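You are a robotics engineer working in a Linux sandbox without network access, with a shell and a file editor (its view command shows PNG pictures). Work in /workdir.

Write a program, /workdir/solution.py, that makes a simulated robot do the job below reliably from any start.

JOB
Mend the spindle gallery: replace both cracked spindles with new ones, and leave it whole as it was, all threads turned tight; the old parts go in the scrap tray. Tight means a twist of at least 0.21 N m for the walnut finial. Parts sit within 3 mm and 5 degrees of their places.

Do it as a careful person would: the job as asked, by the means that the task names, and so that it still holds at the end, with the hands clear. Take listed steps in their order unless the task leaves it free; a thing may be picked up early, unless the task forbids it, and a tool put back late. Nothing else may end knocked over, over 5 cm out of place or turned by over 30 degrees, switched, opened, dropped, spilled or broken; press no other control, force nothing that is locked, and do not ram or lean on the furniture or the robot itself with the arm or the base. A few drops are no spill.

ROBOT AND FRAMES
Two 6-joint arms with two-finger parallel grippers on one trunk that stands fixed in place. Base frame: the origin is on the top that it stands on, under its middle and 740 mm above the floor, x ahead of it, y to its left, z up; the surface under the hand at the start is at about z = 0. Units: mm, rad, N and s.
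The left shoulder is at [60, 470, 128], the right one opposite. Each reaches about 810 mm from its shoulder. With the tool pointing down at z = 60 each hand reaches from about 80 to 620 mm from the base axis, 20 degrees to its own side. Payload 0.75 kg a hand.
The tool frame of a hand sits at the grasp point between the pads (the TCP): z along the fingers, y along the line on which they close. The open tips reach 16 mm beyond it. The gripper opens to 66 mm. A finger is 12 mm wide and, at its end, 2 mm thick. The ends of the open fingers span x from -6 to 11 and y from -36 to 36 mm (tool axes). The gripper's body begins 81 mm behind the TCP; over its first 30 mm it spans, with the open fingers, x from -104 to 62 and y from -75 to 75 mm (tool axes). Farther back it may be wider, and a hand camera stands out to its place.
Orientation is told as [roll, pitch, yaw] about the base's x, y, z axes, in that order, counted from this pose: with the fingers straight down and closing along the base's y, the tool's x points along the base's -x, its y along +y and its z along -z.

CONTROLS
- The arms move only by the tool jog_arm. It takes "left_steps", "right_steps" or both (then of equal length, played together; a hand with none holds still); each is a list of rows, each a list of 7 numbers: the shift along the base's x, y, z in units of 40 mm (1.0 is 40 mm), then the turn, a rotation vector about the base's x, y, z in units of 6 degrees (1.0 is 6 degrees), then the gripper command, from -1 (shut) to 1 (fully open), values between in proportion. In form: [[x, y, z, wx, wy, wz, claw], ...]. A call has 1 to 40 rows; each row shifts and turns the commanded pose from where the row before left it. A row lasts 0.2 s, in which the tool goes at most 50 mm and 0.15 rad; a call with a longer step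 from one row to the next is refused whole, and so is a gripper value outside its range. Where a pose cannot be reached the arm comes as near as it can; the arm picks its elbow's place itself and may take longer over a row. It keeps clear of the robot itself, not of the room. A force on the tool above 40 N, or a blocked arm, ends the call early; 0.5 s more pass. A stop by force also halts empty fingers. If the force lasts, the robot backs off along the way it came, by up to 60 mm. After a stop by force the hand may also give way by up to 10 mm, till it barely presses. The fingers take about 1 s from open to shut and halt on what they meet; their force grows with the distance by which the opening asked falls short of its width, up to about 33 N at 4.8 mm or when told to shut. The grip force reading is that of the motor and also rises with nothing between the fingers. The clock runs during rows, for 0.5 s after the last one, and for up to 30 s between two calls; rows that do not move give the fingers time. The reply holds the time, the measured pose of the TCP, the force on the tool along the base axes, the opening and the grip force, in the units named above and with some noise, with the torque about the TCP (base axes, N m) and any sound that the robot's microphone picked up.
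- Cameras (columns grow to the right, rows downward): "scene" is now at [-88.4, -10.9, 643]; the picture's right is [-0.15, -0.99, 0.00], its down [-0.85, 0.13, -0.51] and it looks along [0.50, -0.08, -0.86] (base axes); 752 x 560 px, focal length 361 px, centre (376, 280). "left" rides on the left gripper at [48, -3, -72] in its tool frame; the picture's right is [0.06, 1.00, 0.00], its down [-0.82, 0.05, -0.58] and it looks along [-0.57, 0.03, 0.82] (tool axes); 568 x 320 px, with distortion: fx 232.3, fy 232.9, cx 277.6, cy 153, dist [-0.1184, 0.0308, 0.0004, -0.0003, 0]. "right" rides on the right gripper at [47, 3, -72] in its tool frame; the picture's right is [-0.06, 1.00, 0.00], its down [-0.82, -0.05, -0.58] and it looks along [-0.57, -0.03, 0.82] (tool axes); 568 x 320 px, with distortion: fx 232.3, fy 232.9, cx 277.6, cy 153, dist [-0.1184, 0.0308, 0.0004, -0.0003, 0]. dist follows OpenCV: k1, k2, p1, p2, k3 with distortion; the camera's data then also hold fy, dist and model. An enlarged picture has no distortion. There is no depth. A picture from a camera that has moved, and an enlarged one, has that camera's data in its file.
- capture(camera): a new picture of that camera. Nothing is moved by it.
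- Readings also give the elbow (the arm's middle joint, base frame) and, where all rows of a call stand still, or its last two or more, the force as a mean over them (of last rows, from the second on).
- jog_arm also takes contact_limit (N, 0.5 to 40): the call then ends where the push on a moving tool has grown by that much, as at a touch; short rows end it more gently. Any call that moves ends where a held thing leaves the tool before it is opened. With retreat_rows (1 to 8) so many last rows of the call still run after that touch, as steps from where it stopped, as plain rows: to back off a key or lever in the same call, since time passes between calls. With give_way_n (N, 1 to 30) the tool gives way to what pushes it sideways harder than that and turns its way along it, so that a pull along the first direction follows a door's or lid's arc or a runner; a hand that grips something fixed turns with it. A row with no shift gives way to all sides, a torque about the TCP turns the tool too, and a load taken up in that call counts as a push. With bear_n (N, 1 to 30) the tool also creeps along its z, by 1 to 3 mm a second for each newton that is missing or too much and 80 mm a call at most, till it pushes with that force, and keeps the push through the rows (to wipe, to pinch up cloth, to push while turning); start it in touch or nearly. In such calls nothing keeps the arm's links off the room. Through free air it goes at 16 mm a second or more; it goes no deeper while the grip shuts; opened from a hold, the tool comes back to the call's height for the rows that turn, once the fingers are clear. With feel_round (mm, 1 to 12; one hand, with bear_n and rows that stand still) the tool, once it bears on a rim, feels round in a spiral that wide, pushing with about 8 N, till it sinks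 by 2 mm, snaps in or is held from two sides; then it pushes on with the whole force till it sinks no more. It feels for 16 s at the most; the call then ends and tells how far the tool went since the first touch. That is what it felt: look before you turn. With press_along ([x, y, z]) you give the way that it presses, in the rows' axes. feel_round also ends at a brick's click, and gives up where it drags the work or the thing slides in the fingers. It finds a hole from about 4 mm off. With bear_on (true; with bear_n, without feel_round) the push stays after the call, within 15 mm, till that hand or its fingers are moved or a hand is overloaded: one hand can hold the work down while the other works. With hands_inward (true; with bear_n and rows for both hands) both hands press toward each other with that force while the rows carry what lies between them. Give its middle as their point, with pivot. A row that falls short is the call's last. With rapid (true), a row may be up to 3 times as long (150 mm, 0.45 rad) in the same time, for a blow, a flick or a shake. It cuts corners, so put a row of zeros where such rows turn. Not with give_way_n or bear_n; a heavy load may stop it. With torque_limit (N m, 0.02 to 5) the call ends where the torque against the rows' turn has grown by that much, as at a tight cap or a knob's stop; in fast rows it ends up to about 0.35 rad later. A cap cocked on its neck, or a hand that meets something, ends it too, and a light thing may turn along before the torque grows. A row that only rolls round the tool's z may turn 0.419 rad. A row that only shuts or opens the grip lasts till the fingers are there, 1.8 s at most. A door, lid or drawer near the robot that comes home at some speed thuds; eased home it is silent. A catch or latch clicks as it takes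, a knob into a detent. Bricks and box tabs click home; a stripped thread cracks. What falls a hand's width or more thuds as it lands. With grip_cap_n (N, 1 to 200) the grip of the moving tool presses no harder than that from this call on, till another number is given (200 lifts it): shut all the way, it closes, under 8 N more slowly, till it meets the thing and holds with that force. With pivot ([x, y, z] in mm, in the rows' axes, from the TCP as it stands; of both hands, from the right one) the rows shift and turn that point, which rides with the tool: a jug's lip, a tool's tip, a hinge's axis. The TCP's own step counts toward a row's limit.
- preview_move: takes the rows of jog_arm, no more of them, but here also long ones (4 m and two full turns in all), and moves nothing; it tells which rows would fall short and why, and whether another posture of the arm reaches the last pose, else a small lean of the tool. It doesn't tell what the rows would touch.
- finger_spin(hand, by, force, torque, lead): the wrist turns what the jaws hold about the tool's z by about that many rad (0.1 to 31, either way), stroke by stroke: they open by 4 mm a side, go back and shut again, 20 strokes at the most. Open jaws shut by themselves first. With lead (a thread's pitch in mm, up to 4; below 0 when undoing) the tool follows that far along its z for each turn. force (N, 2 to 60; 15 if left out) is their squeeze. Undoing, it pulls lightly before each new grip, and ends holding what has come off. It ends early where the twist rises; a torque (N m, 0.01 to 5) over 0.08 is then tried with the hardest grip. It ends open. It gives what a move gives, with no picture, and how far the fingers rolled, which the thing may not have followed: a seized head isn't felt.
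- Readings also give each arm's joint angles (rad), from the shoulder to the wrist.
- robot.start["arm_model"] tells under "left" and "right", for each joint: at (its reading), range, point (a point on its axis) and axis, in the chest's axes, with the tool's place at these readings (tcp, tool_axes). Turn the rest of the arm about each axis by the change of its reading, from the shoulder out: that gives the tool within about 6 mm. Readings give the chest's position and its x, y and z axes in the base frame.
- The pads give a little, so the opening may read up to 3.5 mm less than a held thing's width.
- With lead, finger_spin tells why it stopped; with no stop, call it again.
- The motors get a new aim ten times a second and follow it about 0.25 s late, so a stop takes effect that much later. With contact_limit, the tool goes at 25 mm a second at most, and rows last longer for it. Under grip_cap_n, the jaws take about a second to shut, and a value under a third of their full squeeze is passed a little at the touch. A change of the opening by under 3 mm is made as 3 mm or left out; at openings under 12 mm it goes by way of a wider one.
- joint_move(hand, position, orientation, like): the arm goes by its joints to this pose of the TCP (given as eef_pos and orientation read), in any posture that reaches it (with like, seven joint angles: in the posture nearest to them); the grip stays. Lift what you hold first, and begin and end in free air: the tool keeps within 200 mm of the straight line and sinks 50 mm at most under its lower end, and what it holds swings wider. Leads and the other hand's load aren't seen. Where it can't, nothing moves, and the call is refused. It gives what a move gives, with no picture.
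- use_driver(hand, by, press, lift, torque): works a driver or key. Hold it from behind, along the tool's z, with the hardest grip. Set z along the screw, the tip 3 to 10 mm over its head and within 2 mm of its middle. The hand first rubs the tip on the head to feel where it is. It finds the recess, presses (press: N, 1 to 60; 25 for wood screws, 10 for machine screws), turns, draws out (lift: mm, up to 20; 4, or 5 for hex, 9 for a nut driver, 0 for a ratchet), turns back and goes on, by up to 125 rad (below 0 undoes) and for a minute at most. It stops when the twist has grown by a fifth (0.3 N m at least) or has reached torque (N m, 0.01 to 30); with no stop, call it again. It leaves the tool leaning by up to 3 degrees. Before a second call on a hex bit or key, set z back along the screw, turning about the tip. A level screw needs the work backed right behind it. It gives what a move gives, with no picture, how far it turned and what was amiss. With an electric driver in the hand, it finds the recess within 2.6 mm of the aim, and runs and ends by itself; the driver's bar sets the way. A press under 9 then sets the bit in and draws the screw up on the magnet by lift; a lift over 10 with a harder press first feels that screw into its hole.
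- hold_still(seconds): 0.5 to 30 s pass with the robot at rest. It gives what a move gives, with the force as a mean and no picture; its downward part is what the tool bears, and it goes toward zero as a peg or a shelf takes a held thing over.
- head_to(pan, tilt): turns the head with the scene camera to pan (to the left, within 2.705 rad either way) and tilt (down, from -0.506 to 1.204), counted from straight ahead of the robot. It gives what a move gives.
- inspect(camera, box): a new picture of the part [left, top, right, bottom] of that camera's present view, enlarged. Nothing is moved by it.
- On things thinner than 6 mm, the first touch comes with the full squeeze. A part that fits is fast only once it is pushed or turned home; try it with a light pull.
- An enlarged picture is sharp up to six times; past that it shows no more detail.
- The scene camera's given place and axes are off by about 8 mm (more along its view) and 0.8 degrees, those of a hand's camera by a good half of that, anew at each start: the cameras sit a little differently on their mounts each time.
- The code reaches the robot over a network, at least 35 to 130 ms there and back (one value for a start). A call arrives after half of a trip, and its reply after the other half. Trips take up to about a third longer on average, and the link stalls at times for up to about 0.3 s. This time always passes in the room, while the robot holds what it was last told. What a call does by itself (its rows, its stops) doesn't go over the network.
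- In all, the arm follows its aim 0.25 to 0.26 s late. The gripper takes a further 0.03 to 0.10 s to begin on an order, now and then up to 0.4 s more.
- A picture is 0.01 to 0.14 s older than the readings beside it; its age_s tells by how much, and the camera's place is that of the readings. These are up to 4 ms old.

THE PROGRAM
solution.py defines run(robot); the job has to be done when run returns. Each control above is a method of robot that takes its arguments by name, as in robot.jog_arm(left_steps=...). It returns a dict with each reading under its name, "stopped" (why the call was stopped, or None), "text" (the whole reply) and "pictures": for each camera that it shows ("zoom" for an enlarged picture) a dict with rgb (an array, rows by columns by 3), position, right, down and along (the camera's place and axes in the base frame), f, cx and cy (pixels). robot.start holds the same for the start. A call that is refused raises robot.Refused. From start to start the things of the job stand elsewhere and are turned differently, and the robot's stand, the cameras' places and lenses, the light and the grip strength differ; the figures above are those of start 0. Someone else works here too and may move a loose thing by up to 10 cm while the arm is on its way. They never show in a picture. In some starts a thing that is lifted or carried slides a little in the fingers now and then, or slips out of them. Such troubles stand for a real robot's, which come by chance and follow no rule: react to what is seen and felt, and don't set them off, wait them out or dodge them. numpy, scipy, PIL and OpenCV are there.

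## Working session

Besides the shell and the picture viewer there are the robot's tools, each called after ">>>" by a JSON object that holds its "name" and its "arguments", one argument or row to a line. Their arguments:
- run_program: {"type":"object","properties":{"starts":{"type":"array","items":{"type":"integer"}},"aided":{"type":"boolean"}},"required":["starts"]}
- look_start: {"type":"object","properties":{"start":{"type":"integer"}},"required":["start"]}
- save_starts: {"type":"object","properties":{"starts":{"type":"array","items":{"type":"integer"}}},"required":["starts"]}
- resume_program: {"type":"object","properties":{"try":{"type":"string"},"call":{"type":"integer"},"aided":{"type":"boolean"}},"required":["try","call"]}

Start 0 reads:
t: 0.0
left_eef_pos: [274.2, 95.2, 296.2]
left_orientation: [0.01, 0.005, 0.0]
left_force: [-0.5, -0.8, -0.5]
left_torque: [-0.02, -0.01, 0.03]
left_width: 66.0
left_finger_force: 0.1
left_joint angles: [1.052, 0.325, 0.0, 0.897, 0.0, 1.932, 1.051]
left_elbow: [134.8, 338.0, 392.9]
right_eef_pos: [262.4, -123.5, 296.4]
right_orientation: [-0.009, 0.005, 0.004]
right_force: [0.1, 0.1, -0.2]
right_torque: [-0.04, -0.02, -0.04]
right_width: 66.0
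right_finger_force: 0.1
right_joint angles: [1.042, 0.19, 0.0, 1.093, 0.0, 1.868, 1.038]
right_elbow: [117.9, -370.1, 411.1]
chest position: [-0.1, -0.1, 127.9]
chest axes: [[1.0, 0.0004, 0.0], [-0.0004, 1.0, 0.0], [0.0, 0.0, 1.0]]
head pan, tilt: [-0.15, 1.04]
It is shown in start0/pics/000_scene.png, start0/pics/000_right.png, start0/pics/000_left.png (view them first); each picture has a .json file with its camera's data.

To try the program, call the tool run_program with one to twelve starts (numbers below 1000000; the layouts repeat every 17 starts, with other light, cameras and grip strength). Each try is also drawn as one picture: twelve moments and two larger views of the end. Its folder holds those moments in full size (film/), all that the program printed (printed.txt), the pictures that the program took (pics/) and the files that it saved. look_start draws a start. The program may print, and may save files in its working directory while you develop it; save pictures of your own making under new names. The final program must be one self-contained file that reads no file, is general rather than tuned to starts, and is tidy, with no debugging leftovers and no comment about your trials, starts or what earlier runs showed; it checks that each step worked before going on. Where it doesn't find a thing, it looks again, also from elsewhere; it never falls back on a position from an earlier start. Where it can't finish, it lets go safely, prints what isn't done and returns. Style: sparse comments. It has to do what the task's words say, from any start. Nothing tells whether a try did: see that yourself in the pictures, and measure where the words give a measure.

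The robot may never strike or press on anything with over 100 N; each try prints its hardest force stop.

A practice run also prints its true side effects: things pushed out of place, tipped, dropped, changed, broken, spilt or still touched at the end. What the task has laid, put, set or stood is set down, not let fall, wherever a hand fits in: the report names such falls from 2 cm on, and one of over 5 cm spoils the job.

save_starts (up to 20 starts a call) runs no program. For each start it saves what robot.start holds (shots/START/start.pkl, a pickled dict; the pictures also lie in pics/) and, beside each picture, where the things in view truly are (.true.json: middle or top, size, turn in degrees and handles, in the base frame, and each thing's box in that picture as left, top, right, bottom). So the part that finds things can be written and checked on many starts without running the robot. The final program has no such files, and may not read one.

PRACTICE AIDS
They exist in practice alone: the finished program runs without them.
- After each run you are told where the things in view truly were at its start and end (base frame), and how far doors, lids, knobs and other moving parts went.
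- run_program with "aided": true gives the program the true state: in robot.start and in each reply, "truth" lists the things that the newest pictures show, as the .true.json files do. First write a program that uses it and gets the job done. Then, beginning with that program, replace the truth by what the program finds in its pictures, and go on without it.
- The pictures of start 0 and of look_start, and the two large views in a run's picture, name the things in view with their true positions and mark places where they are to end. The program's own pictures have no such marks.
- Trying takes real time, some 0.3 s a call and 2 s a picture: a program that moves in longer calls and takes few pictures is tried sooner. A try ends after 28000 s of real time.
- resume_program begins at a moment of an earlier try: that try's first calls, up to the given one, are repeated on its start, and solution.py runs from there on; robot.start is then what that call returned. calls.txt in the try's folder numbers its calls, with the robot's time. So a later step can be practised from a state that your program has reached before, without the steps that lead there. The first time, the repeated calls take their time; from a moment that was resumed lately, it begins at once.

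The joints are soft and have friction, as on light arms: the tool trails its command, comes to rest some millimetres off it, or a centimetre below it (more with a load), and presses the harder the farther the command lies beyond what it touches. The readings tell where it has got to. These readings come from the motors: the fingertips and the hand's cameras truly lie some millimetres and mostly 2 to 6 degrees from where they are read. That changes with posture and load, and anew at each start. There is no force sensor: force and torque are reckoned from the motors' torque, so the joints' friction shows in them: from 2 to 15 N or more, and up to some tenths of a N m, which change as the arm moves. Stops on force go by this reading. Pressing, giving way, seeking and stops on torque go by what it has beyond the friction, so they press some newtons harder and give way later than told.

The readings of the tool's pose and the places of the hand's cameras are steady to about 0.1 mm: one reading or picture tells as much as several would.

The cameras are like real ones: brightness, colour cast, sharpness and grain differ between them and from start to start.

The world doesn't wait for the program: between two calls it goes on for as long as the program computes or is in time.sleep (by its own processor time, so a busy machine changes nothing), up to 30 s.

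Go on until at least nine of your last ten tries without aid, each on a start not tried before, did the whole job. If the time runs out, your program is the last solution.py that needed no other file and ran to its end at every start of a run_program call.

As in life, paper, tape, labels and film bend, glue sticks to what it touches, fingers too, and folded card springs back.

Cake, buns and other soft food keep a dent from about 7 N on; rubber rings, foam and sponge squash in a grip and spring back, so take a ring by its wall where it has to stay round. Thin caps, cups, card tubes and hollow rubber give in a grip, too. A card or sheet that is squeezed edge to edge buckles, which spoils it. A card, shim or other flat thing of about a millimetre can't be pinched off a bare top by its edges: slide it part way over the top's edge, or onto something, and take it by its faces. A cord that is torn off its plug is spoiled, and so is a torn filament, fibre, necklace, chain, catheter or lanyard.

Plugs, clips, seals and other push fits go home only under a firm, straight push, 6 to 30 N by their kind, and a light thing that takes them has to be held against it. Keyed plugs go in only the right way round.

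```bash
cd /workdir && ls -laR . | head -50 && cat start0/pics/*.json; nproc; free -g; python3 -c "import cv2, scipy, numpy; print(cv2.__version__, scipy.__version__, numpy.__version__)"; pip list 2>/dev/null
```

```text
.:
total 16
drwxr-xr-x  4 agent agent 4096 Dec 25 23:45 .
drwxr-xr-x 22 root  root  4096 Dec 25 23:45 ..
drwxr-xr-x  2 agent agent 4096 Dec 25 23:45 pics
drwxr-xr-x  3 agent agent 4096 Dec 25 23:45 start0

./pics:
total 8
drwxr-xr-x 2 agent agent 4096 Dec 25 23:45 .
drwxr-xr-x 4 agent agent 4096 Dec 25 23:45 ..

./start0:
total 12
drwxr-xr-x 3 agent agent 4096 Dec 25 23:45 .
drwxr-xr-x 4 agent agent 4096 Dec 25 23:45 ..
drwxr-xr-x 2 agent agent 4096 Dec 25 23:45 pics

./start0/pics:
total 1148
drwxr-xr-x 2 agent agent   4096 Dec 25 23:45 .
drwxr-xr-x 3 agent agent   4096 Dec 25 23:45 ..
-rw-r--r-- 1 agent agent    273 Jan  1  1970 000_left.json
-rw-r--r-- 1 agent agent 289998 Jan  1  1970 000_left.png
-rw-r--r-- 1 agent agent    276 Jan  1  1970 000_right.json
-rw-r--r-- 1 agent agent 283556 Jan  1  1970 000_right.png
-rw-r--r-- 1 agent agent    195 Jan  1  1970 000_scene.json
-rw-r--r-- 1 agent agent 577386 Jan  1  1970 000_scene.png
{"position": [226.3, 91.7, 367.7], "right": [-0.0597, 0.9982, 0.0115], "down": [0.8196, 0.0424, 0.5715], "along": [0.5699, 0.0436, -0.8205], "f": 232.3, "cx": 277.6, "cy": 153.0, "fy": 232.9, "dist": [-0.1184, 0.0308, 0.0004, -0.0003, 0], "model": "radial", "age_s": 0.108}{"position": [215.1, -120.0, 368.0], "right": [0.057, 0.9983, -0.0076], "down": [0.8201, -0.0425, 0.5708], "along": [0.5694, -0.0388, -0.8211], "f": 232.3, "cx": 277.6, "cy": 153.0, "fy": 232.9, "dist": [-0.1184, 0.0308, 0.0004, -0.0003, 0], "model": "radial", "age_s": 0.111}{"position": [-88.4, -10.9, 643.0], "right": [-0.149, -0.9888, 0.0], "down": [-0.8527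, 0.1285, -0.5064], "along": [0.5007, -0.0754, -0.8623], "f": 361.4, "cx": 376.0, "cy": 280.0, "age_s": 0.111}2
               total        used        free      shared  buff/cache   available
Mem:               3           0           3           0           0           3
Swap:              0           0           0
4.12.0 1.16.1 2.3.5
```

View /workdir/start0/pics/000_scene.png

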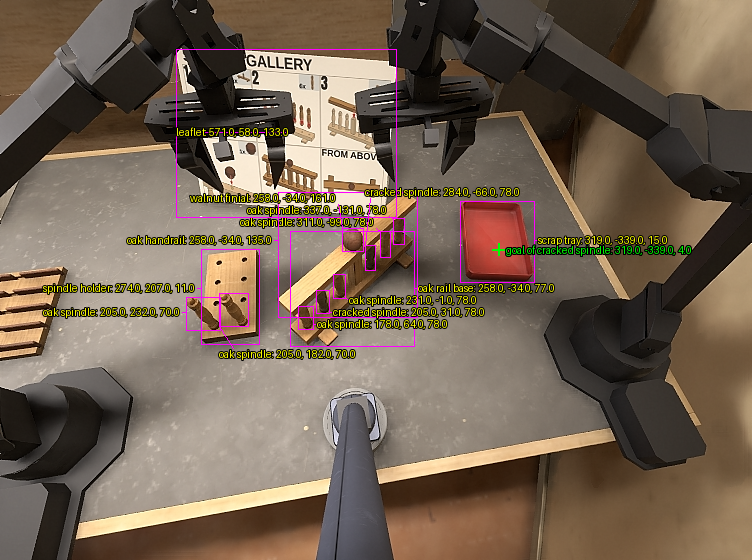

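View /workdir/start0/pics/000_right.png

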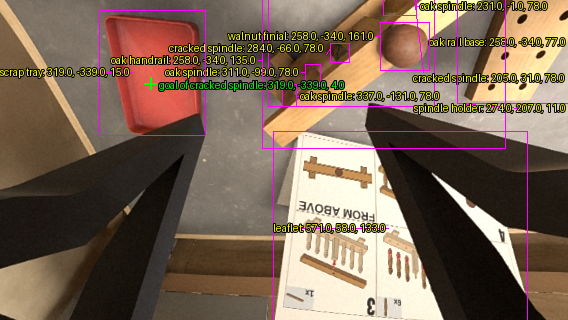

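View /workdir/start0/pics/000_left.png

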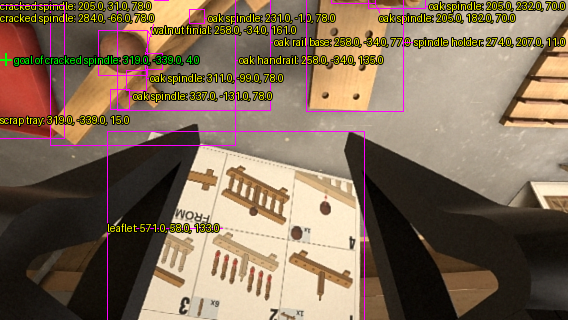

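>>> {"name": "save_starts", "arguments": {
  "starts": [0,1,2,3,4,5,6,7,8,9,10,11,12,13,14,15,16]
}}

```text
shots/0: start.pkl, pics/000_scene.true.json, pics/000_right.true.json, pics/000_left.true.json
shots/1: start.pkl, pics/000_scene.true.json, pics/000_right.true.json, pics/000_left.true.json
shots/2: start.pkl, pics/000_scene.true.json, pics/000_right.true.json, pics/000_left.true.json
shots/3: start.pkl, pics/000_scene.true.json, pics/000_right.true.json, pics/000_left.true.json
shots/4: start.pkl, pics/000_scene.true.json, pics/000_right.true.json, pics/000_left.true.json
shots/5: start.pkl, pics/000_scene.true.json, pics/000_right.true.json, pics/000_left.true.json
shots/6: start.pkl, pics/000_scene.true.json, pics/000_right.true.json, pics/000_left.true.json
shots/7: start.pkl, pics/000_scene.true.json, pics/000_right.true.json, pics/000_left.true.json
shots/8: start.pkl, pics/000_scene.true.json, pics/000_right.true.json, pics/000_left.true.json
shots/9: start.pkl, pics/000_scene.true.json, pics/000_right.true.json, pics/000_left.true.json
shots/10: start.pkl, pics/000_scene.true.json, pics/000_right.true.json, pics/000_left.true.json
shots/11: start.pkl, pics/000_scene.true.json, pics/000_right.true.json, pics/000_left.true.json
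shots/12: start.pkl, pics/000_scene.true.json, pics/000_right.true.json, pics/000_left.true.json
shots/13: start.pkl, pics/000_scene.true.json, pics/000_right.true.json, pics/000_left.true.json
shots/14: start.pkl, pics/000_scene.true.json, pics/000_right.true.json, pics/000_left.true.json
shots/15: start.pkl, pics/000_scene.true.json, pics/000_right.true.json, pics/000_left.true.json
shots/16: start.pkl, pics/000_scene.true.json, pics/000_right.true.json, pics/000_left.true.json
```

>>> {"name": "look_start", "arguments": {
  "start": 1
}}

```text
t: 0.0
left_eef_pos: [265.7, 117.5, 296.3]
left_orientation: [0.011, 0.005, 0.0]
left_force: [0.5, -0.4, -0.3]
left_torque: [0.01, -0.01, 0.01]
left_width: 66.0
left_finger_force: 0.1
left_joint angles: [1.042, 0.222, 0.0, 1.049, 0.0, 1.881, 1.042]
left_elbow: [123.0, 363.1, 407.9]
right_eef_pos: [269.1, -108.1, 295.9]
right_orientation: [-0.011, 0.007, 0.002]
right_force: [0.1, 0.0, -0.3]
right_torque: [0.03, 0.01, -0.03]
right_width: 66.0
right_finger_force: 0.1
right_joint angles: [1.047, 0.262, 0.0, 0.991, 0.0, 1.901, 1.045]
right_elbow: [128.0, -352.9, 401.9]
chest position: [-0.1, -0.2, 128.0]
chest axes: [[1.0, 0.0, 0.0], [0.0, 1.0, 0.0], [0.0, 0.0, 1.0]]
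head pan, tilt: [-0.063, 0.946]
pictures: runs/002_start1/pics/000_scene.png, runs/002_start1/pics/000_right.png, runs/002_start1/pics/000_left.png
```

```bash
cd /workdir && ls -R shots/0 runs; cat shots/0/pics/000_scene.true.json; python3 -c "
import pickle
d=pickle.load(open('shots/0/start.pkl','rb'))
for k,v in d.items():
    if k=='pictures':
        for c,p in v.items(): print(c,{a:(b if a!='rgb' else b.shape) for a,b in p.items()})
    else: print(k,':',v)
"
```

```text
runs:
002_start1

runs/002_start1:
pics

runs/002_start1/pics:
000_left.json
000_left.png
000_right.json
000_right.png
000_scene.json
000_scene.png

shots/0:
pics
start.pkl

shots/0/pics:
000_left.json
000_left.png
000_left.true.json
000_right.json
000_right.png
000_right.true.json
000_scene.json
000_scene.png
000_scene.true.json
{"time_s": 0.0, "things": [{"name": "oak rail base", "centre": [258.0, -34.0, 77.0], "size": [300.0, 96.0, 154.0], "yaw": -51.0, "tilt": 0, "foot_top_z": [0.0, 154.0], "box": [290, 231, 414, 346]}, {"name": "oak spindle", "centre": [178.0, 64.0, 78.0], "size": [19.0, 19.0, 116.0], "yaw": -51.0, "tilt": 0, "foot_top_z": [20.0, 136.0], "box": [298, 306, 313, 329]}, {"name": "oak spindle", "centre": [205.0, 232.0, 70.0], "size": [19.0, 19.0, 116.0], "yaw": -90.0, "tilt": 0, "foot_top_z": [12.0, 128.0], "box": [186, 297, 220, 330]}, {"name": "oak spindle", "centre": [231.0, -1.0, 78.0], "size": [19.0, 19.0, 116.0], "yaw": -51.0, "tilt": 0, "foot_top_z": [20.0, 136.0], "box": [333, 274, 345, 298]}, {"name": "oak spindle", "centre": [205.0, 182.0, 70.0], "size": [19.0, 19.0, 116.0], "yaw": -90.0, "tilt": 0, "foot_top_z": [12.0, 128.0], "box": [219, 293, 248, 326]}, {"name": "oak spindle", "centre": [311.0, -99.0, 78.0], "size": [19.0, 19.0, 116.0], "yaw": -51.0, "tilt": 0, "foot_top_z":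 [20.0, 136.0], "box": [380, 231, 390, 257]}, {"name": "oak spindle", "centre": [337.0, -131.0, 78.0], "size": [19.0, 19.0, 116.0], "yaw": -51.0, "tilt": 0, "foot_top_z": [20.0, 136.0], "box": [393, 218, 404, 244]}, {"name": "oak handrail", "centre": [258.0, -34.0, 135.0], "size": [300.0, 32.0, 18.0], "yaw": -51.0, "tilt": 0, "foot_top_z": [126.0, 144.0], "box": [278, 192, 417, 317]}, {"name": "walnut finial", "centre": [258.0, -34.0, 161.0], "size": [33.0, 33.0, 34.0], "yaw": -51.0, "tilt": 0, "foot_top_z": [144.0, 177.0], "box": [342, 228, 363, 251]}, {"name": "cracked spindle", "centre": [205.0, 31.0, 78.0], "size": [19.0, 19.0, 116.0], "yaw": -51.0, "tilt": 0, "foot_top_z": [20.0, 136.0], "box": [316, 290, 329, 313]}, {"name": "cracked spindle", "centre": [284.0, -66.0, 78.0], "size": [19.0, 19.0, 116.0], "yaw": -51.0, "tilt": 0, "foot_top_z": [20.0, 136.0], "box": [365, 245, 375, 270]}, {"name": "scrap tray", "top": [319.0, -339.0, 4.0], "size": [120.0, 180.0], "yaw": -102.0}, {"name": "spindle holder", "centre": [274.0, 207.0, 11.0], "size": [96.0, 184.0, 22.0], "yaw": -90.0, "tilt": 0, "foot_top_z": [0.0, 22.0], "box": [201, 249, 259, 344]}, {"name": "leaflet", "centre": [571.0, 58.0, 133.0], "size": [420.0, 193.0, 265.0], "yaw": -106.0, "tilt": 0, "foot_top_z": [0.0, 265.0], "box": [176, 49, 396, 217]}, {"name": "scrap tray", "centre": [319.0, -339.0, 15.0], "size": [130.0, 190.0, 30.0], "yaw": -102.0, "tilt": 0, "foot_top_z": [0.0, 30.0], "box": [460, 201, 534, 282]}]}stopped : None
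text : t: 0.0
left_eef_pos: [274.2, 95.2, 296.2]
left_orientation: [0.01, 0.005, 0.0]
left_force: [-0.5, -0.8, -0.5]
left_torque: [-0.02, -0.01, 0.03]
left_width: 66.0
left_finger_force: 0.1
left_joint angles: [1.052, 0.325, 0.0, 0.897, 0.0, 1.932, 1.051]
left_elbow: [134.8, 338.0, 392.9]
right_eef_pos: [262.4, -123.5, 296.4]
right_orientation: [-0.009, 0.005, 0.004]
right_force: [0.1, 0.1, -0.2]
right_torque: [-0.04, -0.02, -0.04]
right_width: 66.0
right_finger_force: 0.1
right_joint angles: [1.042, 0.19, 0.0, 1.093, 0.0, 1.868, 1.038]
right_elbow: [117.9, -370.1, 411.1]
chest position: [-0.1, -0.1, 127.9]
chest axes: [[1.0, 0.0004, 0.0], [-0.0004, 1.0, 0.0], [0.0, 0.0, 1.0]]
head pan, tilt: [-0.15, 1.04]
t : 0.0
left_eef_pos : [274.2, 95.2, 296.2]
left_orientation : [0.01, 0.005, 0.0]
left_force : [-0.5, -0.8, -0.5]
left_torque : [-0.02, -0.01, 0.03]
left_width : 66.0
left_finger_force : 0.1
left_joint angles : [1.052, 0.325, 0.0, 0.897, 0.0, 1.932, 1.051]
left_elbow : [134.8, 338.0, 392.9]
right_eef_pos : [262.4, -123.5, 296.4]
right_orientation : [-0.009, 0.005, 0.004]
right_force : [0.1, 0.1, -0.2]
right_torque : [-0.04, -0.02, -0.04]
right_width : 66.0
right_finger_force : 0.1
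right_joint angles : [1.042, 0.19, 0.0, 1.093, 0.0, 1.868, 1.038]
right_elbow : [117.9, -370.1, 411.1]
chest position : [-0.1, -0.1, 127.9]
chest axes : [[1.0, 0.0004, 0.0], [-0.0004, 1.0, 0.0], [0.0, 0.0, 1.0]]
head pan, tilt : [-0.15, 1.04]
scene {'position': array([-88.4, -10.9, 643. ]), 'right': array([-0.149 , -0.9888,  0.    ]), 'down': array([-0.8527,  0.1285, -0.5064]), 'along': array([ 0.5007, -0.0754, -0.8623]), 'f': 361.4, 'cx': 376.0, 'cy': 280.0, 'age_s': 0.111, 'rgb': (560, 752, 3)}
right {'position': array([ 215.1, -120. ,  368. ]), 'right': array([ 0.057 ,  0.9983, -0.0076]), 'down': array([ 0.8201, -0.0425,  0.5708]), 'along': array([ 0.5694, -0.0388, -0.8211]), 'f': 232.3, 'cx': 277.6, 'cy': 153.0, 'fy': 232.9, 'dist': array([-0.1184,  0.0308,  0.0004, -0.0003,  0.    ]), 'model': 'radial', 'age_s': 0.111, 'rgb': (320, 568, 3)}
left {'position': array([226.3,  91.7, 367.7]), 'right': array([-0.0597,  0.9982,  0.0115]), 'down': array([0.8196, 0.0424, 0.5715]), 'along': array([ 0.5699,  0.0436, -0.8205]), 'f': 232.3, 'cx': 277.6, 'cy': 153.0, 'fy': 232.9, 'dist': array([-0.1184,  0.0308,  0.0004, -0.0003,  0.    ]), 'model': 'radial', 'age_s': 0.108, 'rgb': (320, 568, 3)}
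arm_model : {'left': {'at': [1.05191, 0.32481, 0.0, 0.89658, -0.00017, 1.93156, 1.05051], 'range': [[-3.05433, 3.05433], [-1.81514, 1.22173], [0.0, 0.0], [0.03491, 3.10669], [-3.05433, 3.05433], [-1.8326, 2.19911], [-3.05433, 3.05433]], 'point': [[60.0, 470.0, -48.0], [60.0, 470.0, 0.0], [60.0, 470.0, 0.0], [135.5, 337.9, 265.3], [228.7, 174.7, 333.8], [275.3, 93.1, 368.1], [274.7, 94.1, 263.3]], 'axis': [[0.0, 0.0, -1.0], [0.8684, 0.4959, 0.0], [0.0, 0.0, 0.0], [0.8684, 0.4959, 0.0], [-0.466, 0.8159, -0.3424], [0.8683, 0.496, 0.0002], [0.0054, -0.0099, 0.9999]], 'slides': [False, False, False, False, False, False, False], 'tcp': [274.3, 95.1, 168.3], 'tool_axes': [[-1.0, 0.0005, 0.0046], [0.0005, 1.0, 0.0099], [-0.0046, 0.0099, -0.9999]]}, 'right': {'at': [1.04196, 0.19094, 0.0, 1.09293, 0.00087, 1.8682, 1.03899], 'range': [[-3.05433, 3.05433], [-1.81514, 1.22173], [0.0, 0.0], [0.03491, 3.10669], [-3.05433, 3.05433], [-1.8326, 2.19911], [-3.05433, 3.05433]], 'point': [[60.0, -470.0, -48.0], [60.0, -470.0, 0.0], [60.0, -470.0, 0.0], [118.2, -370.3, 283.3], [215.0, -204.7, 339.9], [263.4, -121.9, 368.2], [262.8, -122.8, 263.4]], 'axis': [[0.0, 0.0, 1.0], [-0.8634, 0.5045, 0.0], [0.0, 0.0, 0.0], [-0.8634, 0.5045, 0.0], [0.4839, 0.8281, 0.283], [-0.8635, 0.5043, 0.0008], [-0.006, -0.0087, -0.9999]], 'slides': [False, False, False, False, False, False, False], 'tcp': [262.3, -123.7, 168.4], 'tool_axes': [[-1.0, -0.0024, 0.0052], [-0.0024, 1.0, -0.0087], [-0.0052, -0.0087, -0.9999]]}}
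```

View /workdir/runs/002_start1/pics/000_scene.png

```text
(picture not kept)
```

```bash
cd /workdir && python3 -c "
import json,pickle
for s in range(17):
    t=json.load(open(f'shots/{s}/pics/000_scene.true.json'))['things']
    d=pickle.load(open(f'shots/{s}/start.pkl','rb'))
    print('--',s, 'head',d['head pan, tilt'], d['pictures']['scene']['position'], d['pictures']['scene']['f'], d['left_eef_pos'], d['right_eef_pos'])
    import numpy as np
    b=[x for x in t if x['name']=='oak rail base'][0]
    c=np.array(b['centre'][:2]); a=np.radians(b['yaw']); u=np.array([np.cos(a),np.sin(a)])
    o=[]
    for x in t:
        if 'centre' not in x: continue
        if 'spindle' in x['name'] and 'holder' not in x['name'] and x['centre'][2]>75:
            o.append((round(float((np.array(x['centre'][:2])-c)@u)),x['name'][:3]))
        elif x['name'] not in('oak handrail',): print('  ',x['name'],x['centre'],x['size'],x['yaw'])
    print('  ',sorted(o))
"
python3 -c "
from PIL import Image
import numpy as np
ims=[Image.open(f'/workdir/shots/{s}/pics/000_scene.png').crop((100,60,660,420)) for s in range(17)]
for k in range(2):
    W=Image.new('RGB',(560*3,360*3))
    for i,im in enumerate(ims[k*9:k*9+9]): W.paste(im,((i%3)*560,(i//3)*360))
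    W.save(f'/workdir/pics/all{k}.png')
"
```

```text
-- 0 head [-0.15, 1.04] [-88.4 -10.9 643. ] 361.4 [274.2, 95.2, 296.2] [262.4, -123.5, 296.4]
   oak rail base [258.0, -34.0, 77.0] [300.0, 96.0, 154.0] -51.0
   oak spindle [205.0, 232.0, 70.0] [19.0, 19.0, 116.0] -90.0
   oak spindle [205.0, 182.0, 70.0] [19.0, 19.0, 116.0] -90.0
   walnut finial [258.0, -34.0, 161.0] [33.0, 33.0, 34.0] -51.0
   spindle holder [274.0, 207.0, 11.0] [96.0, 184.0, 22.0] -90.0
   leaflet [571.0, 58.0, 133.0] [420.0, 193.0, 265.0] -106.0
   scrap tray [319.0, -339.0, 15.0] [130.0, 190.0, 30.0] -102.0
   [(-127, 'oak'), (-84, 'cra'), (-43, 'oak'), (41, 'cra'), (84, 'oak'), (125, 'oak')]
-- 1 head [-0.063, 0.946] [-81.1  -4.9 650.2] 363.7 [265.7, 117.5, 296.3] [269.1, -108.1, 295.9]
   oak rail base [323.0, -38.0, 77.0] [300.0, 96.0, 154.0] -128.0
   oak spindle [280.0, 292.0, 70.0] [19.0, 19.0, 116.0] -99.0
   oak spindle [272.0, 243.0, 70.0] [19.0, 19.0, 116.0] -99.0
   walnut finial [323.0, -38.0, 161.0] [33.0, 33.0, 34.0] -128.0
   spindle holder [344.0, 256.0, 11.0] [96.0, 184.0, 22.0] -99.0
   scrap tray [300.0, -309.0, 15.0] [130.0, 190.0, 30.0] -120.0
   leaflet [621.0, -6.0, 133.0] [420.0, 193.0, 265.0] -88.0
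   [(-127, 'oak'), (-85, 'cra'), (-42, 'oak'), (42, 'cra'), (84, 'oak'), (126, 'oak')]
-- 2 head [0.007, 1.061] [-8.920e+01  5.000e-01  6.414e+02] 356.2 [258.9, 131.4, 296.6] [282.8, -66.1, 295.7]
   oak rail base [260.0, 6.0, 77.0] [300.0, 96.0, 154.0] -104.0
   oak spindle [188.0, 293.0, 70.0] [19.0, 19.0, 116.0] -64.0
   oak spindle [209.0, 248.0, 70.0] [19.0, 19.0, 116.0] -64.0
   walnut finial [260.0, 6.0, 161.0] [33.0, 33.0, 34.0] -104.0
   leaflet [538.0, -33.0, 133.0] [420.0, 193.0, 265.0] -81.0
   spindle holder [261.0, 300.0, 11.0] [96.0, 184.0, 22.0] -64.0
   scrap tray [202.0, -301.0, 15.0] [130.0, 190.0, 30.0] -97.0
   [(-126, 'oak'), (-83, 'cra'), (-42, 'oak'), (42, 'cra'), (84, 'oak'), (127, 'oak')]
-- 3 head [-0.01, 1.134] [-94.9  -0.7 636.5] 308.9 [284.7, 211.3, 297.0] [300.1, -470.1, 326.2]
   oak rail base [284.0, 63.0, 77.0] [300.0, 96.0, 154.0] -62.0
   oak spindle [134.0, 346.0, 70.0] [19.0, 19.0, 116.0] -82.0
   oak spindle [140.0, 296.0, 70.0] [19.0, 19.0, 116.0] -82.0
   walnut finial [284.0, 63.0, 161.0] [33.0, 33.0, 34.0] -62.0
   spindle holder [206.0, 330.0, 11.0] [96.0, 184.0, 22.0] -82.0
   scrap tray [228.0, -263.0, 15.0] [130.0, 190.0, 30.0] -112.0
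   leaflet [525.0, -5.0, 133.0] [420.0, 193.0, 265.0] -88.0
   [(-125, 'oak'), (-84, 'cra'), (-42, 'oak'), (42, 'cra'), (85, 'oak'), (127, 'oak')]
-- 4 head [-0.045, 0.99] [-84.1  -3.5 646.7] 363.1 [292.5, 299.7, 354.6] [300.6, -469.9, 326.8]
   oak rail base [196.0, 45.0, 77.0] [300.0, 96.0, 154.0] -78.0
   oak spindle [141.0, 349.0, 70.0] [19.0, 19.0, 116.0] -82.0
   oak spindle [147.0, 299.0, 70.0] [19.0, 19.0, 116.0] -82.0
   walnut finial [196.0, 45.0, 161.0] [33.0, 33.0, 34.0] -78.0
   spindle holder [212.0, 333.0, 11.0] [96.0, 184.0, 22.0] -82.0
   scrap tray [157.0, -280.0, 15.0] [130.0, 190.0, 30.0] -128.0
   leaflet [451.0, 20.0, 133.0] [420.0, 193.0, 265.0] -86.0
   walnut brace [283.0, 575.0, 18.0] [73.0, 6.0, 20.0] -90.0
   [(-126, 'oak'), (-84, 'cra'), (-42, 'oak'), (42, 'cra'), (84, 'oak'), (126, 'oak')]
-- 5 head [0.002, 0.988] [-8.380e+01  1.000e-01  6.468e+02] 368.6 [285.5, 210.2, 336.1] [282.9, -63.8, 294.9]
   oak rail base [353.0, 62.0, 77.0] [300.0, 96.0, 154.0] -54.0
   oak spindle [276.0, 348.0, 70.0] [19.0, 19.0, 116.0] -94.0
   oak spindle [273.0, 298.0, 70.0] [19.0, 19.0, 116.0] -94.0
   walnut finial [353.0, 62.0, 161.0] [33.0, 33.0, 34.0] -54.0
   spindle holder [343.0, 318.0, 11.0] [96.0, 184.0, 22.0] -94.0
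   scrap tray [218.0, -299.0, 15.0] [130.0, 190.0, 30.0] -106.0
   leaflet [614.0, 58.0, 133.0] [420.0, 193.0, 265.0] -89.0
   [(-126, 'oak'), (-84, 'cra'), (-42, 'oak'), (42, 'cra'), (84, 'oak'), (126, 'oak')]
-- 6 head [-0.244, 0.939] [-82.9 -19.1 650.7] 282.7 [275.2, 92.7, 296.6] [397.1, -469.7, 294.1]
   oak rail base [241.0, -19.0, 77.0] [300.0, 96.0, 154.0] -57.0
   oak spindle [164.0, 265.0, 70.0] [19.0, 19.0, 116.0] -67.0
   oak spindle [184.0, 219.0, 70.0] [19.0, 19.0, 116.0] -67.0
   walnut finial [241.0, -19.0, 161.0] [33.0, 33.0, 34.0] -57.0
   spindle holder [237.0, 270.0, 11.0] [96.0, 184.0, 22.0] -67.0
   leaflet [575.0, 121.0, 133.0] [420.0, 193.0, 265.0] -102.0
   scrap tray [215.0, -306.0, 15.0] [130.0, 190.0, 30.0] -79.0
   [(-126, 'oak'), (-84, 'cra'), (-42, 'oak'), (42, 'cra'), (84, 'oak'), (126, 'oak')]
-- 7 head [0.154, 0.836] [-75.2  13.1 659.2] 311.0 [257.8, 133.6, 324.4] [300.4, -470.2, 326.3]
   oak rail base [375.0, 41.0, 77.0] [300.0, 96.0, 154.0] -120.0
   oak spindle [197.0, 309.0, 70.0] [19.0, 19.0, 116.0] -54.0
   oak spindle [227.0, 269.0, 70.0] [19.0, 19.0, 116.0] -54.0
   walnut finial [375.0, 41.0, 161.0] [33.0, 33.0, 34.0] -120.0
   spindle holder [268.0, 330.0, 11.0] [96.0, 184.0, 22.0] -54.0
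   scrap tray [291.0, -245.0, 15.0] [130.0, 190.0, 30.0] 53.0
   leaflet [617.0, 8.0, 133.0] [420.0, 193.0, 265.0] -87.0
   [(-125, 'oak'), (-84, 'cra'), (-42, 'oak'), (43, 'cra'), (84, 'oak'), (126, 'oak')]
-- 8 head [0.051, 0.99] [-84.1   3.8 646.7] 285.7 [304.8, 181.8, 296.5] [279.4, -79.2, 295.8]
   oak rail base [305.0, 18.0, 77.0] [300.0, 96.0, 154.0] -107.0
   oak spindle [337.0, 361.0, 70.0] [19.0, 19.0, 116.0] -122.0
   oak spindle [311.0, 318.0, 70.0] [19.0, 19.0, 116.0] -122.0
   walnut finial [305.0, 18.0, 161.0] [33.0, 33.0, 34.0] -107.0
   spindle holder [382.0, 303.0, 11.0] [96.0, 184.0, 22.0] -122.0
   scrap tray [317.0, -309.0, 15.0] [130.0, 190.0, 30.0] -116.0
   leaflet [626.0, -54.0, 133.0] [420.0, 193.0, 265.0] -89.0
   [(-126, 'oak'), (-84, 'cra'), (-42, 'oak'), (42, 'cra'), (84, 'oak'), (126, 'oak')]
-- 9 head [-0.089, 0.862] [-76.   -7.5 657. ] 286.0 [279.3, 81.0, 295.9] [269.9, -105.9, 295.6]
   oak rail base [322.0, -38.0, 77.0] [300.0, 96.0, 154.0] -50.0
   oak spindle [242.0, 259.0, 70.0] [19.0, 19.0, 116.0] -107.0
   oak spindle [227.0, 212.0, 70.0] [19.0, 19.0, 116.0] -107.0
   walnut finial [322.0, -38.0, 161.0] [33.0, 33.0, 34.0] -50.0
   spindle holder [300.0, 215.0, 11.0] [96.0, 184.0, 22.0] -107.0
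   scrap tray [218.0, -316.0, 15.0] [130.0, 190.0, 30.0] -123.0
   leaflet [612.0, -28.0, 133.0] [420.0, 193.0, 265.0] -95.0
   [(-126, 'oak'), (-85, 'cra'), (-43, 'oak'), (42, 'cra'), (84, 'oak'), (126, 'oak')]
-- 10 head [-0.159, 1.052] [-89.4 -11.3 642.2] 357.0 [263.1, 122.8, 296.5] [314.6, -163.4, 296.3]
   oak rail base [278.0, -22.0, 77.0] [300.0, 96.0, 154.0] -111.0
   oak spindle [130.0, 240.0, 70.0] [19.0, 19.0, 116.0] -76.0
   oak spindle [142.0, 191.0, 70.0] [19.0, 19.0, 116.0] -76.0
   walnut finial [278.0, -22.0, 161.0] [33.0, 33.0, 34.0] -111.0
   spindle holder [203.0, 233.0, 11.0] [96.0, 184.0, 22.0] -76.0
   leaflet [502.0, 106.0, 133.0] [420.0, 193.0, 265.0] -93.0
   scrap tray [194.0, -283.0, 15.0] [130.0, 190.0, 30.0] -106.0
   [(-126, 'oak'), (-85, 'cra'), (-43, 'oak'), (41, 'cra'), (83, 'oak'), (126, 'oak')]
-- 11 head [-0.087, 1.096] [-92.   -6.  639.1] 342.4 [263.4, 121.5, 297.0] [265.7, -117.3, 325.5]
   oak rail base [193.0, -35.0, 77.0] [300.0, 96.0, 154.0] -110.0
   oak spindle [215.0, 290.0, 70.0] [19.0, 19.0, 116.0] -54.0
   oak spindle [244.0, 249.0, 70.0] [19.0, 19.0, 116.0] -54.0
   walnut finial [193.0, -35.0, 161.0] [33.0, 33.0, 34.0] -110.0
   spindle holder [285.0, 310.0, 11.0] [96.0, 184.0, 22.0] -54.0
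   leaflet [550.0, 91.0, 133.0] [420.0, 193.0, 265.0] -99.0
   scrap tray [283.0, -315.0, 15.0] [130.0, 190.0, 30.0] -57.0
   [(-126, 'oak'), (-84, 'cra'), (-42, 'oak'), (42, 'cra'), (84, 'oak'), (126, 'oak')]
-- 12 head [0.26, 0.986] [-86.3  19.6 647. ] 318.7 [343.2, 313.7, 297.0] [300.2, -470.0, 326.3]
   oak rail base [352.0, 71.0, 77.0] [300.0, 96.0, 154.0] -135.0
   oak spindle [186.0, 379.0, 70.0] [19.0, 19.0, 116.0] -123.0
   oak spindle [159.0, 337.0, 70.0] [19.0, 19.0, 116.0] -123.0
   walnut finial [352.0, 71.0, 161.0] [33.0, 33.0, 34.0] -135.0
   spindle holder [230.0, 320.0, 11.0] [96.0, 184.0, 22.0] -123.0
   walnut brace [333.0, 575.0, 18.0] [73.0, 6.0, 20.0] -90.0
   walnut brace [371.0, 575.0, 18.0] [73.0, 6.0, 20.0] -90.0
   walnut brace [295.0, 575.0, 18.0] [73.0, 6.0, 20.0] -90.0
   [(-126, 'oak'), (-83, 'cra'), (-42, 'oak'), (42, 'cra'), (84, 'oak'), (126, 'oak')]
-- 13 head [-0.023, 1.051] [-88.4  -1.6 642.2] 346.2 [298.4, 293.6, 297.9] [300.4, -469.7, 326.5]
   oak rail base [236.0, 65.0, 77.0] [300.0, 96.0, 154.0] -162.0
   oak spindle [319.0, 358.0, 70.0] [19.0, 19.0, 116.0] -107.0
   oak spindle [305.0, 310.0, 70.0] [19.0, 19.0, 116.0] -107.0
   walnut finial [236.0, 65.0, 161.0] [33.0, 33.0, 34.0] -162.0
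   spindle holder [378.0, 314.0, 11.0] [96.0, 184.0, 22.0] -107.0
   scrap tray [268.0, -332.0, 15.0] [130.0, 190.0, 30.0] -72.0
   walnut brace [295.0, 575.0, 18.0] [73.0, 6.0, 20.0] -90.0
   walnut brace [333.0, 575.0, 18.0] [73.0, 6.0, 20.0] -90.0
   walnut brace [257.0, 575.0, 18.0] [73.0, 6.0, 20.0] -90.0
   walnut brace [371.0, 575.0, 18.0] [73.0, 6.0, 20.0] -90.0
   [(-126, 'oak'), (-84, 'cra'), (-42, 'oak'), (126, 'oak')]
-- 14 head [0.059, 1.117] [-93.6   3.9 637.6] 363.6 [304.8, 180.9, 296.4] [300.4, -469.7, 326.1]
   oak rail base [185.0, 26.0, 77.0] [300.0, 96.0, 154.0] -61.0
   oak spindle [230.0, 367.0, 70.0] [19.0, 19.0, 116.0] -119.0
   oak spindle [205.0, 324.0, 70.0] [19.0, 19.0, 116.0] -119.0
   walnut finial [185.0, 26.0, 161.0] [33.0, 33.0, 34.0] -61.0
   spindle holder [278.0, 312.0, 11.0] [96.0, 184.0, 22.0] -119.0
   scrap tray [303.0, -334.0, 15.0] [130.0, 190.0, 30.0] -98.0
   leaflet [560.0, -13.0, 133.0] [420.0, 193.0, 265.0] -79.0
   [(-126, 'oak'), (-84, 'cra'), (-42, 'oak'), (42, 'cra'), (84, 'oak'), (126, 'oak')]
-- 15 head [-0.01, 0.958] [-81.8  -0.9 649.2] 316.2 [304.3, 182.1, 297.0] [279.9, -77.3, 295.6]
   oak rail base [418.0, 9.0, 77.0] [300.0, 96.0, 154.0] -71.0
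   oak spindle [186.0, 267.0, 70.0] [19.0, 19.0, 116.0] -62.0
   oak spindle [209.0, 222.0, 70.0] [19.0, 19.0, 116.0] -62.0
   walnut finial [418.0, 9.0, 161.0] [33.0, 33.0, 34.0] -71.0
   spindle holder [259.0, 277.0, 11.0] [96.0, 184.0, 22.0] -62.0
   scrap tray [349.0, -312.0, 15.0] [130.0, 190.0, 30.0] -76.0
   leaflet [632.0, 58.0, 133.0] [420.0, 193.0, 265.0] -89.0
   [(-127, 'oak'), (-84, 'cra'), (-42, 'oak'), (41, 'cra'), (83, 'oak'), (126, 'oak')]
-- 16 head [-0.08, 1.089] [-91.5  -5.5 639.6] 328.2 [306.8, 178.6, 296.7] [266.6, -113.9, 296.0]
   oak rail base [198.0, 6.0, 77.0] [300.0, 96.0, 154.0] -62.0
   oak spindle [248.0, 274.0, 70.0] [19.0, 19.0, 116.0] -98.0
   oak spindle [241.0, 225.0, 70.0] [19.0, 19.0, 116.0] -98.0
   walnut finial [198.0, 6.0, 161.0] [33.0, 33.0, 34.0] -62.0
   spindle holder [313.0, 240.0, 11.0] [96.0, 184.0, 22.0] -98.0
   scrap tray [221.0, -312.0, 15.0] [130.0, 190.0, 30.0] -113.0
   leaflet [579.0, -8.0, 133.0] [420.0, 193.0, 265.0] -88.0
   [(-126, 'oak'), (-84, 'cra'), (-42, 'oak'), (42, 'cra'), (84, 'oak'), (126, 'oak')]
```

View /workdir/pics/all0.png

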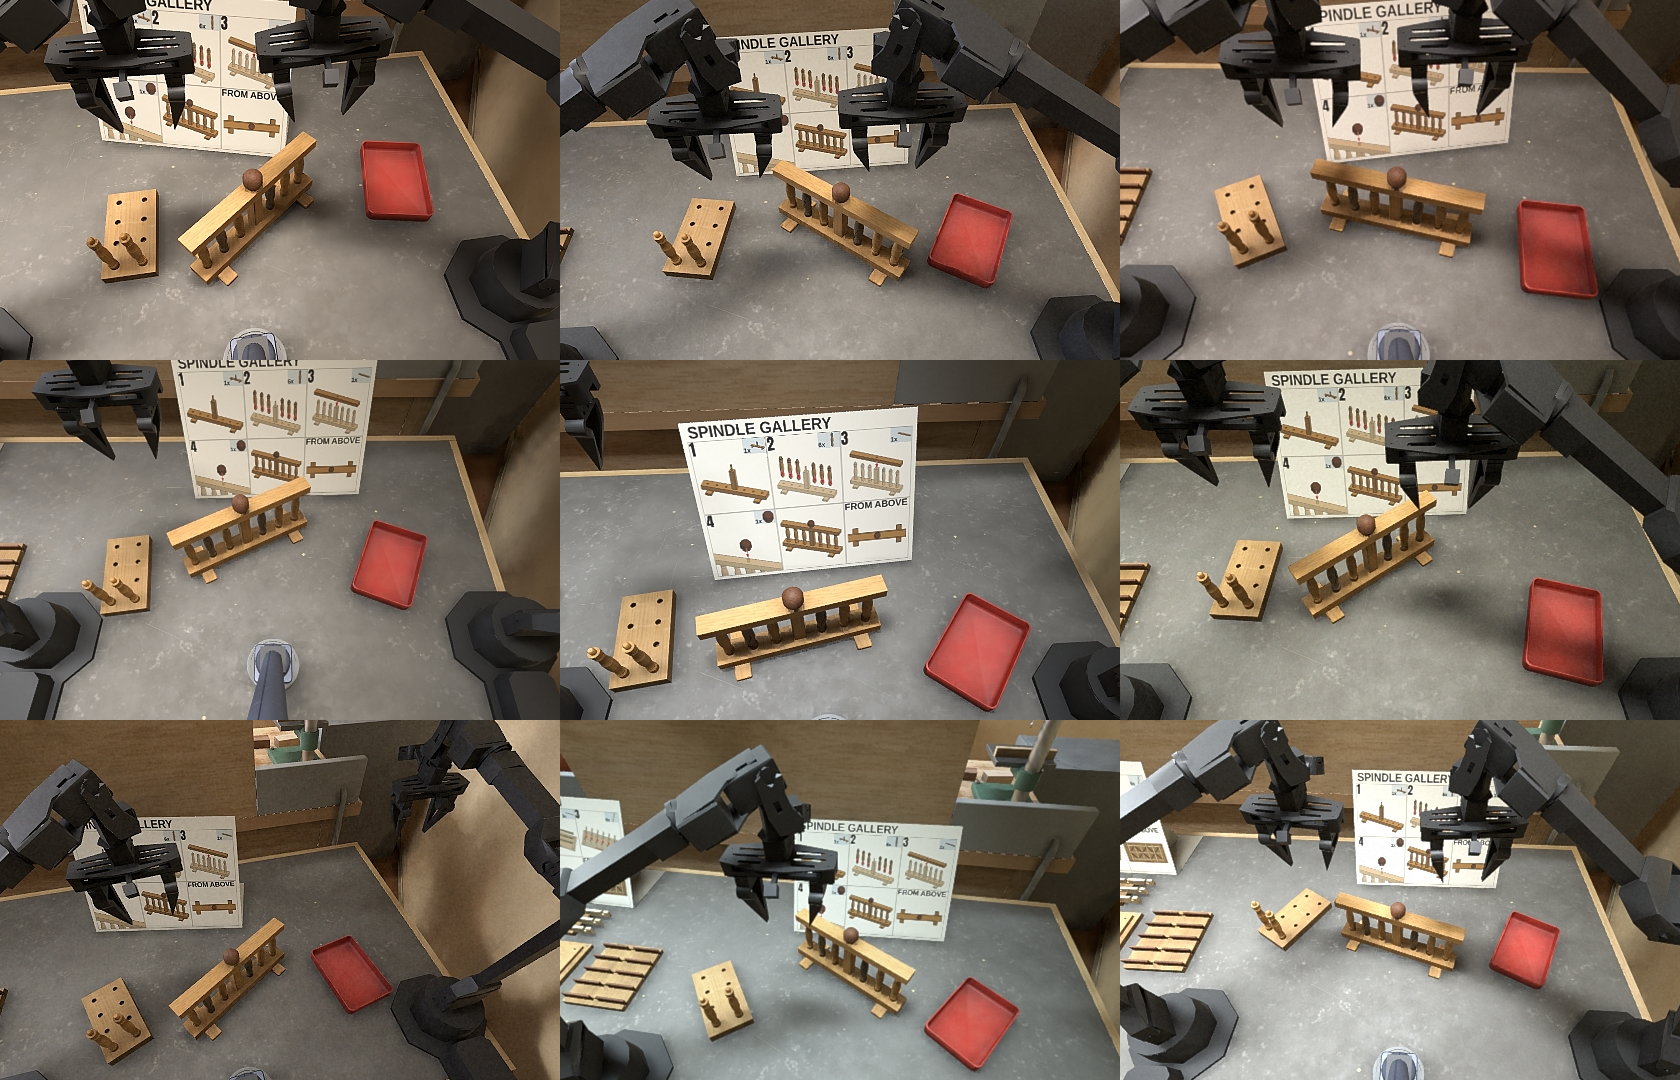

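View /workdir/pics/all1.png

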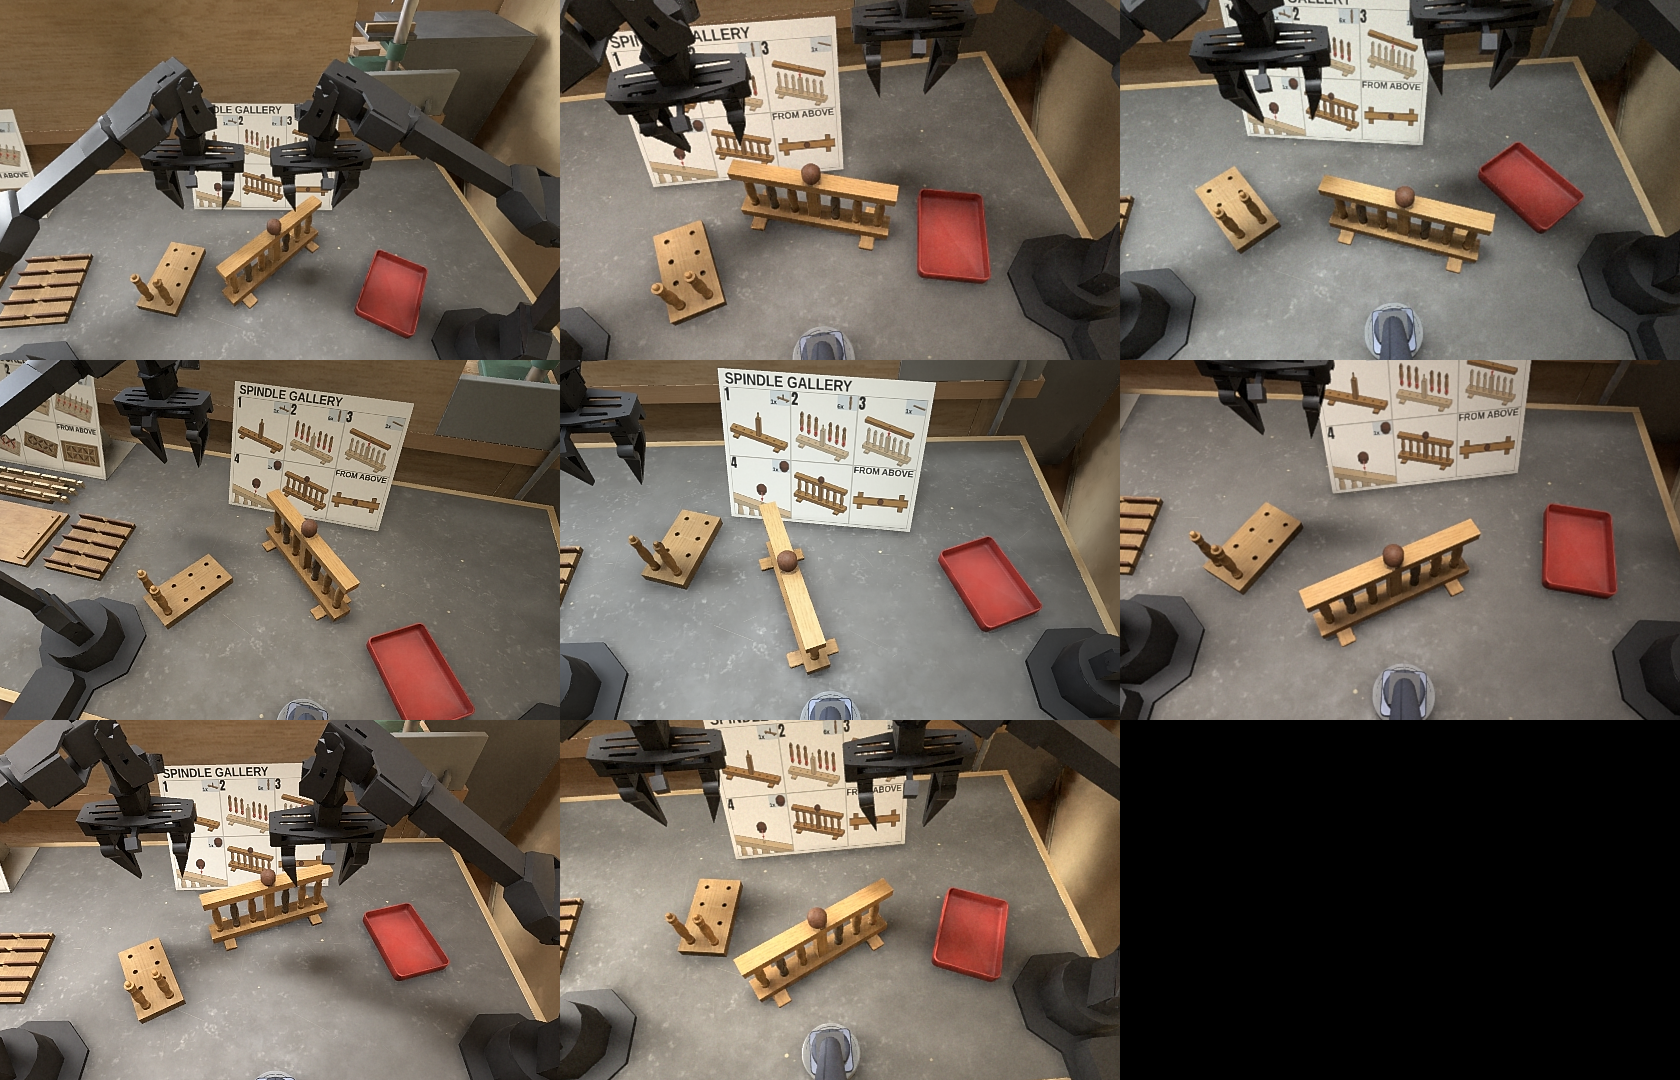

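```bash
cd /workdir && cat > solution.py <<'EOF'
import os,sys
def run(robot):
    print(os.getcwd(), os.listdir('.'), sys.path, os.path.exists('/workdir/shots'))
    print([a for a in dir(robot) if not a.startswith('_')])
    print(robot.start.get('truth'))
    for box in ([225,120,305,200],[300,112,380,192],[375,105,455,185],[240,195,320,275],[310,195,390,275],[380,190,460,270],[220,270,440,390],[120,280,230,400],[320,300,390,350],[260,310,330,370]):
        r=robot.inspect(camera='scene',box=box)
        p=r['pictures']['zoom']
        print({k:(v if k!='rgb' else v.shape) for k,v in p.items()})
    print(r['text'])
    print(r.keys())
EOF
```

```text
(no output)
```

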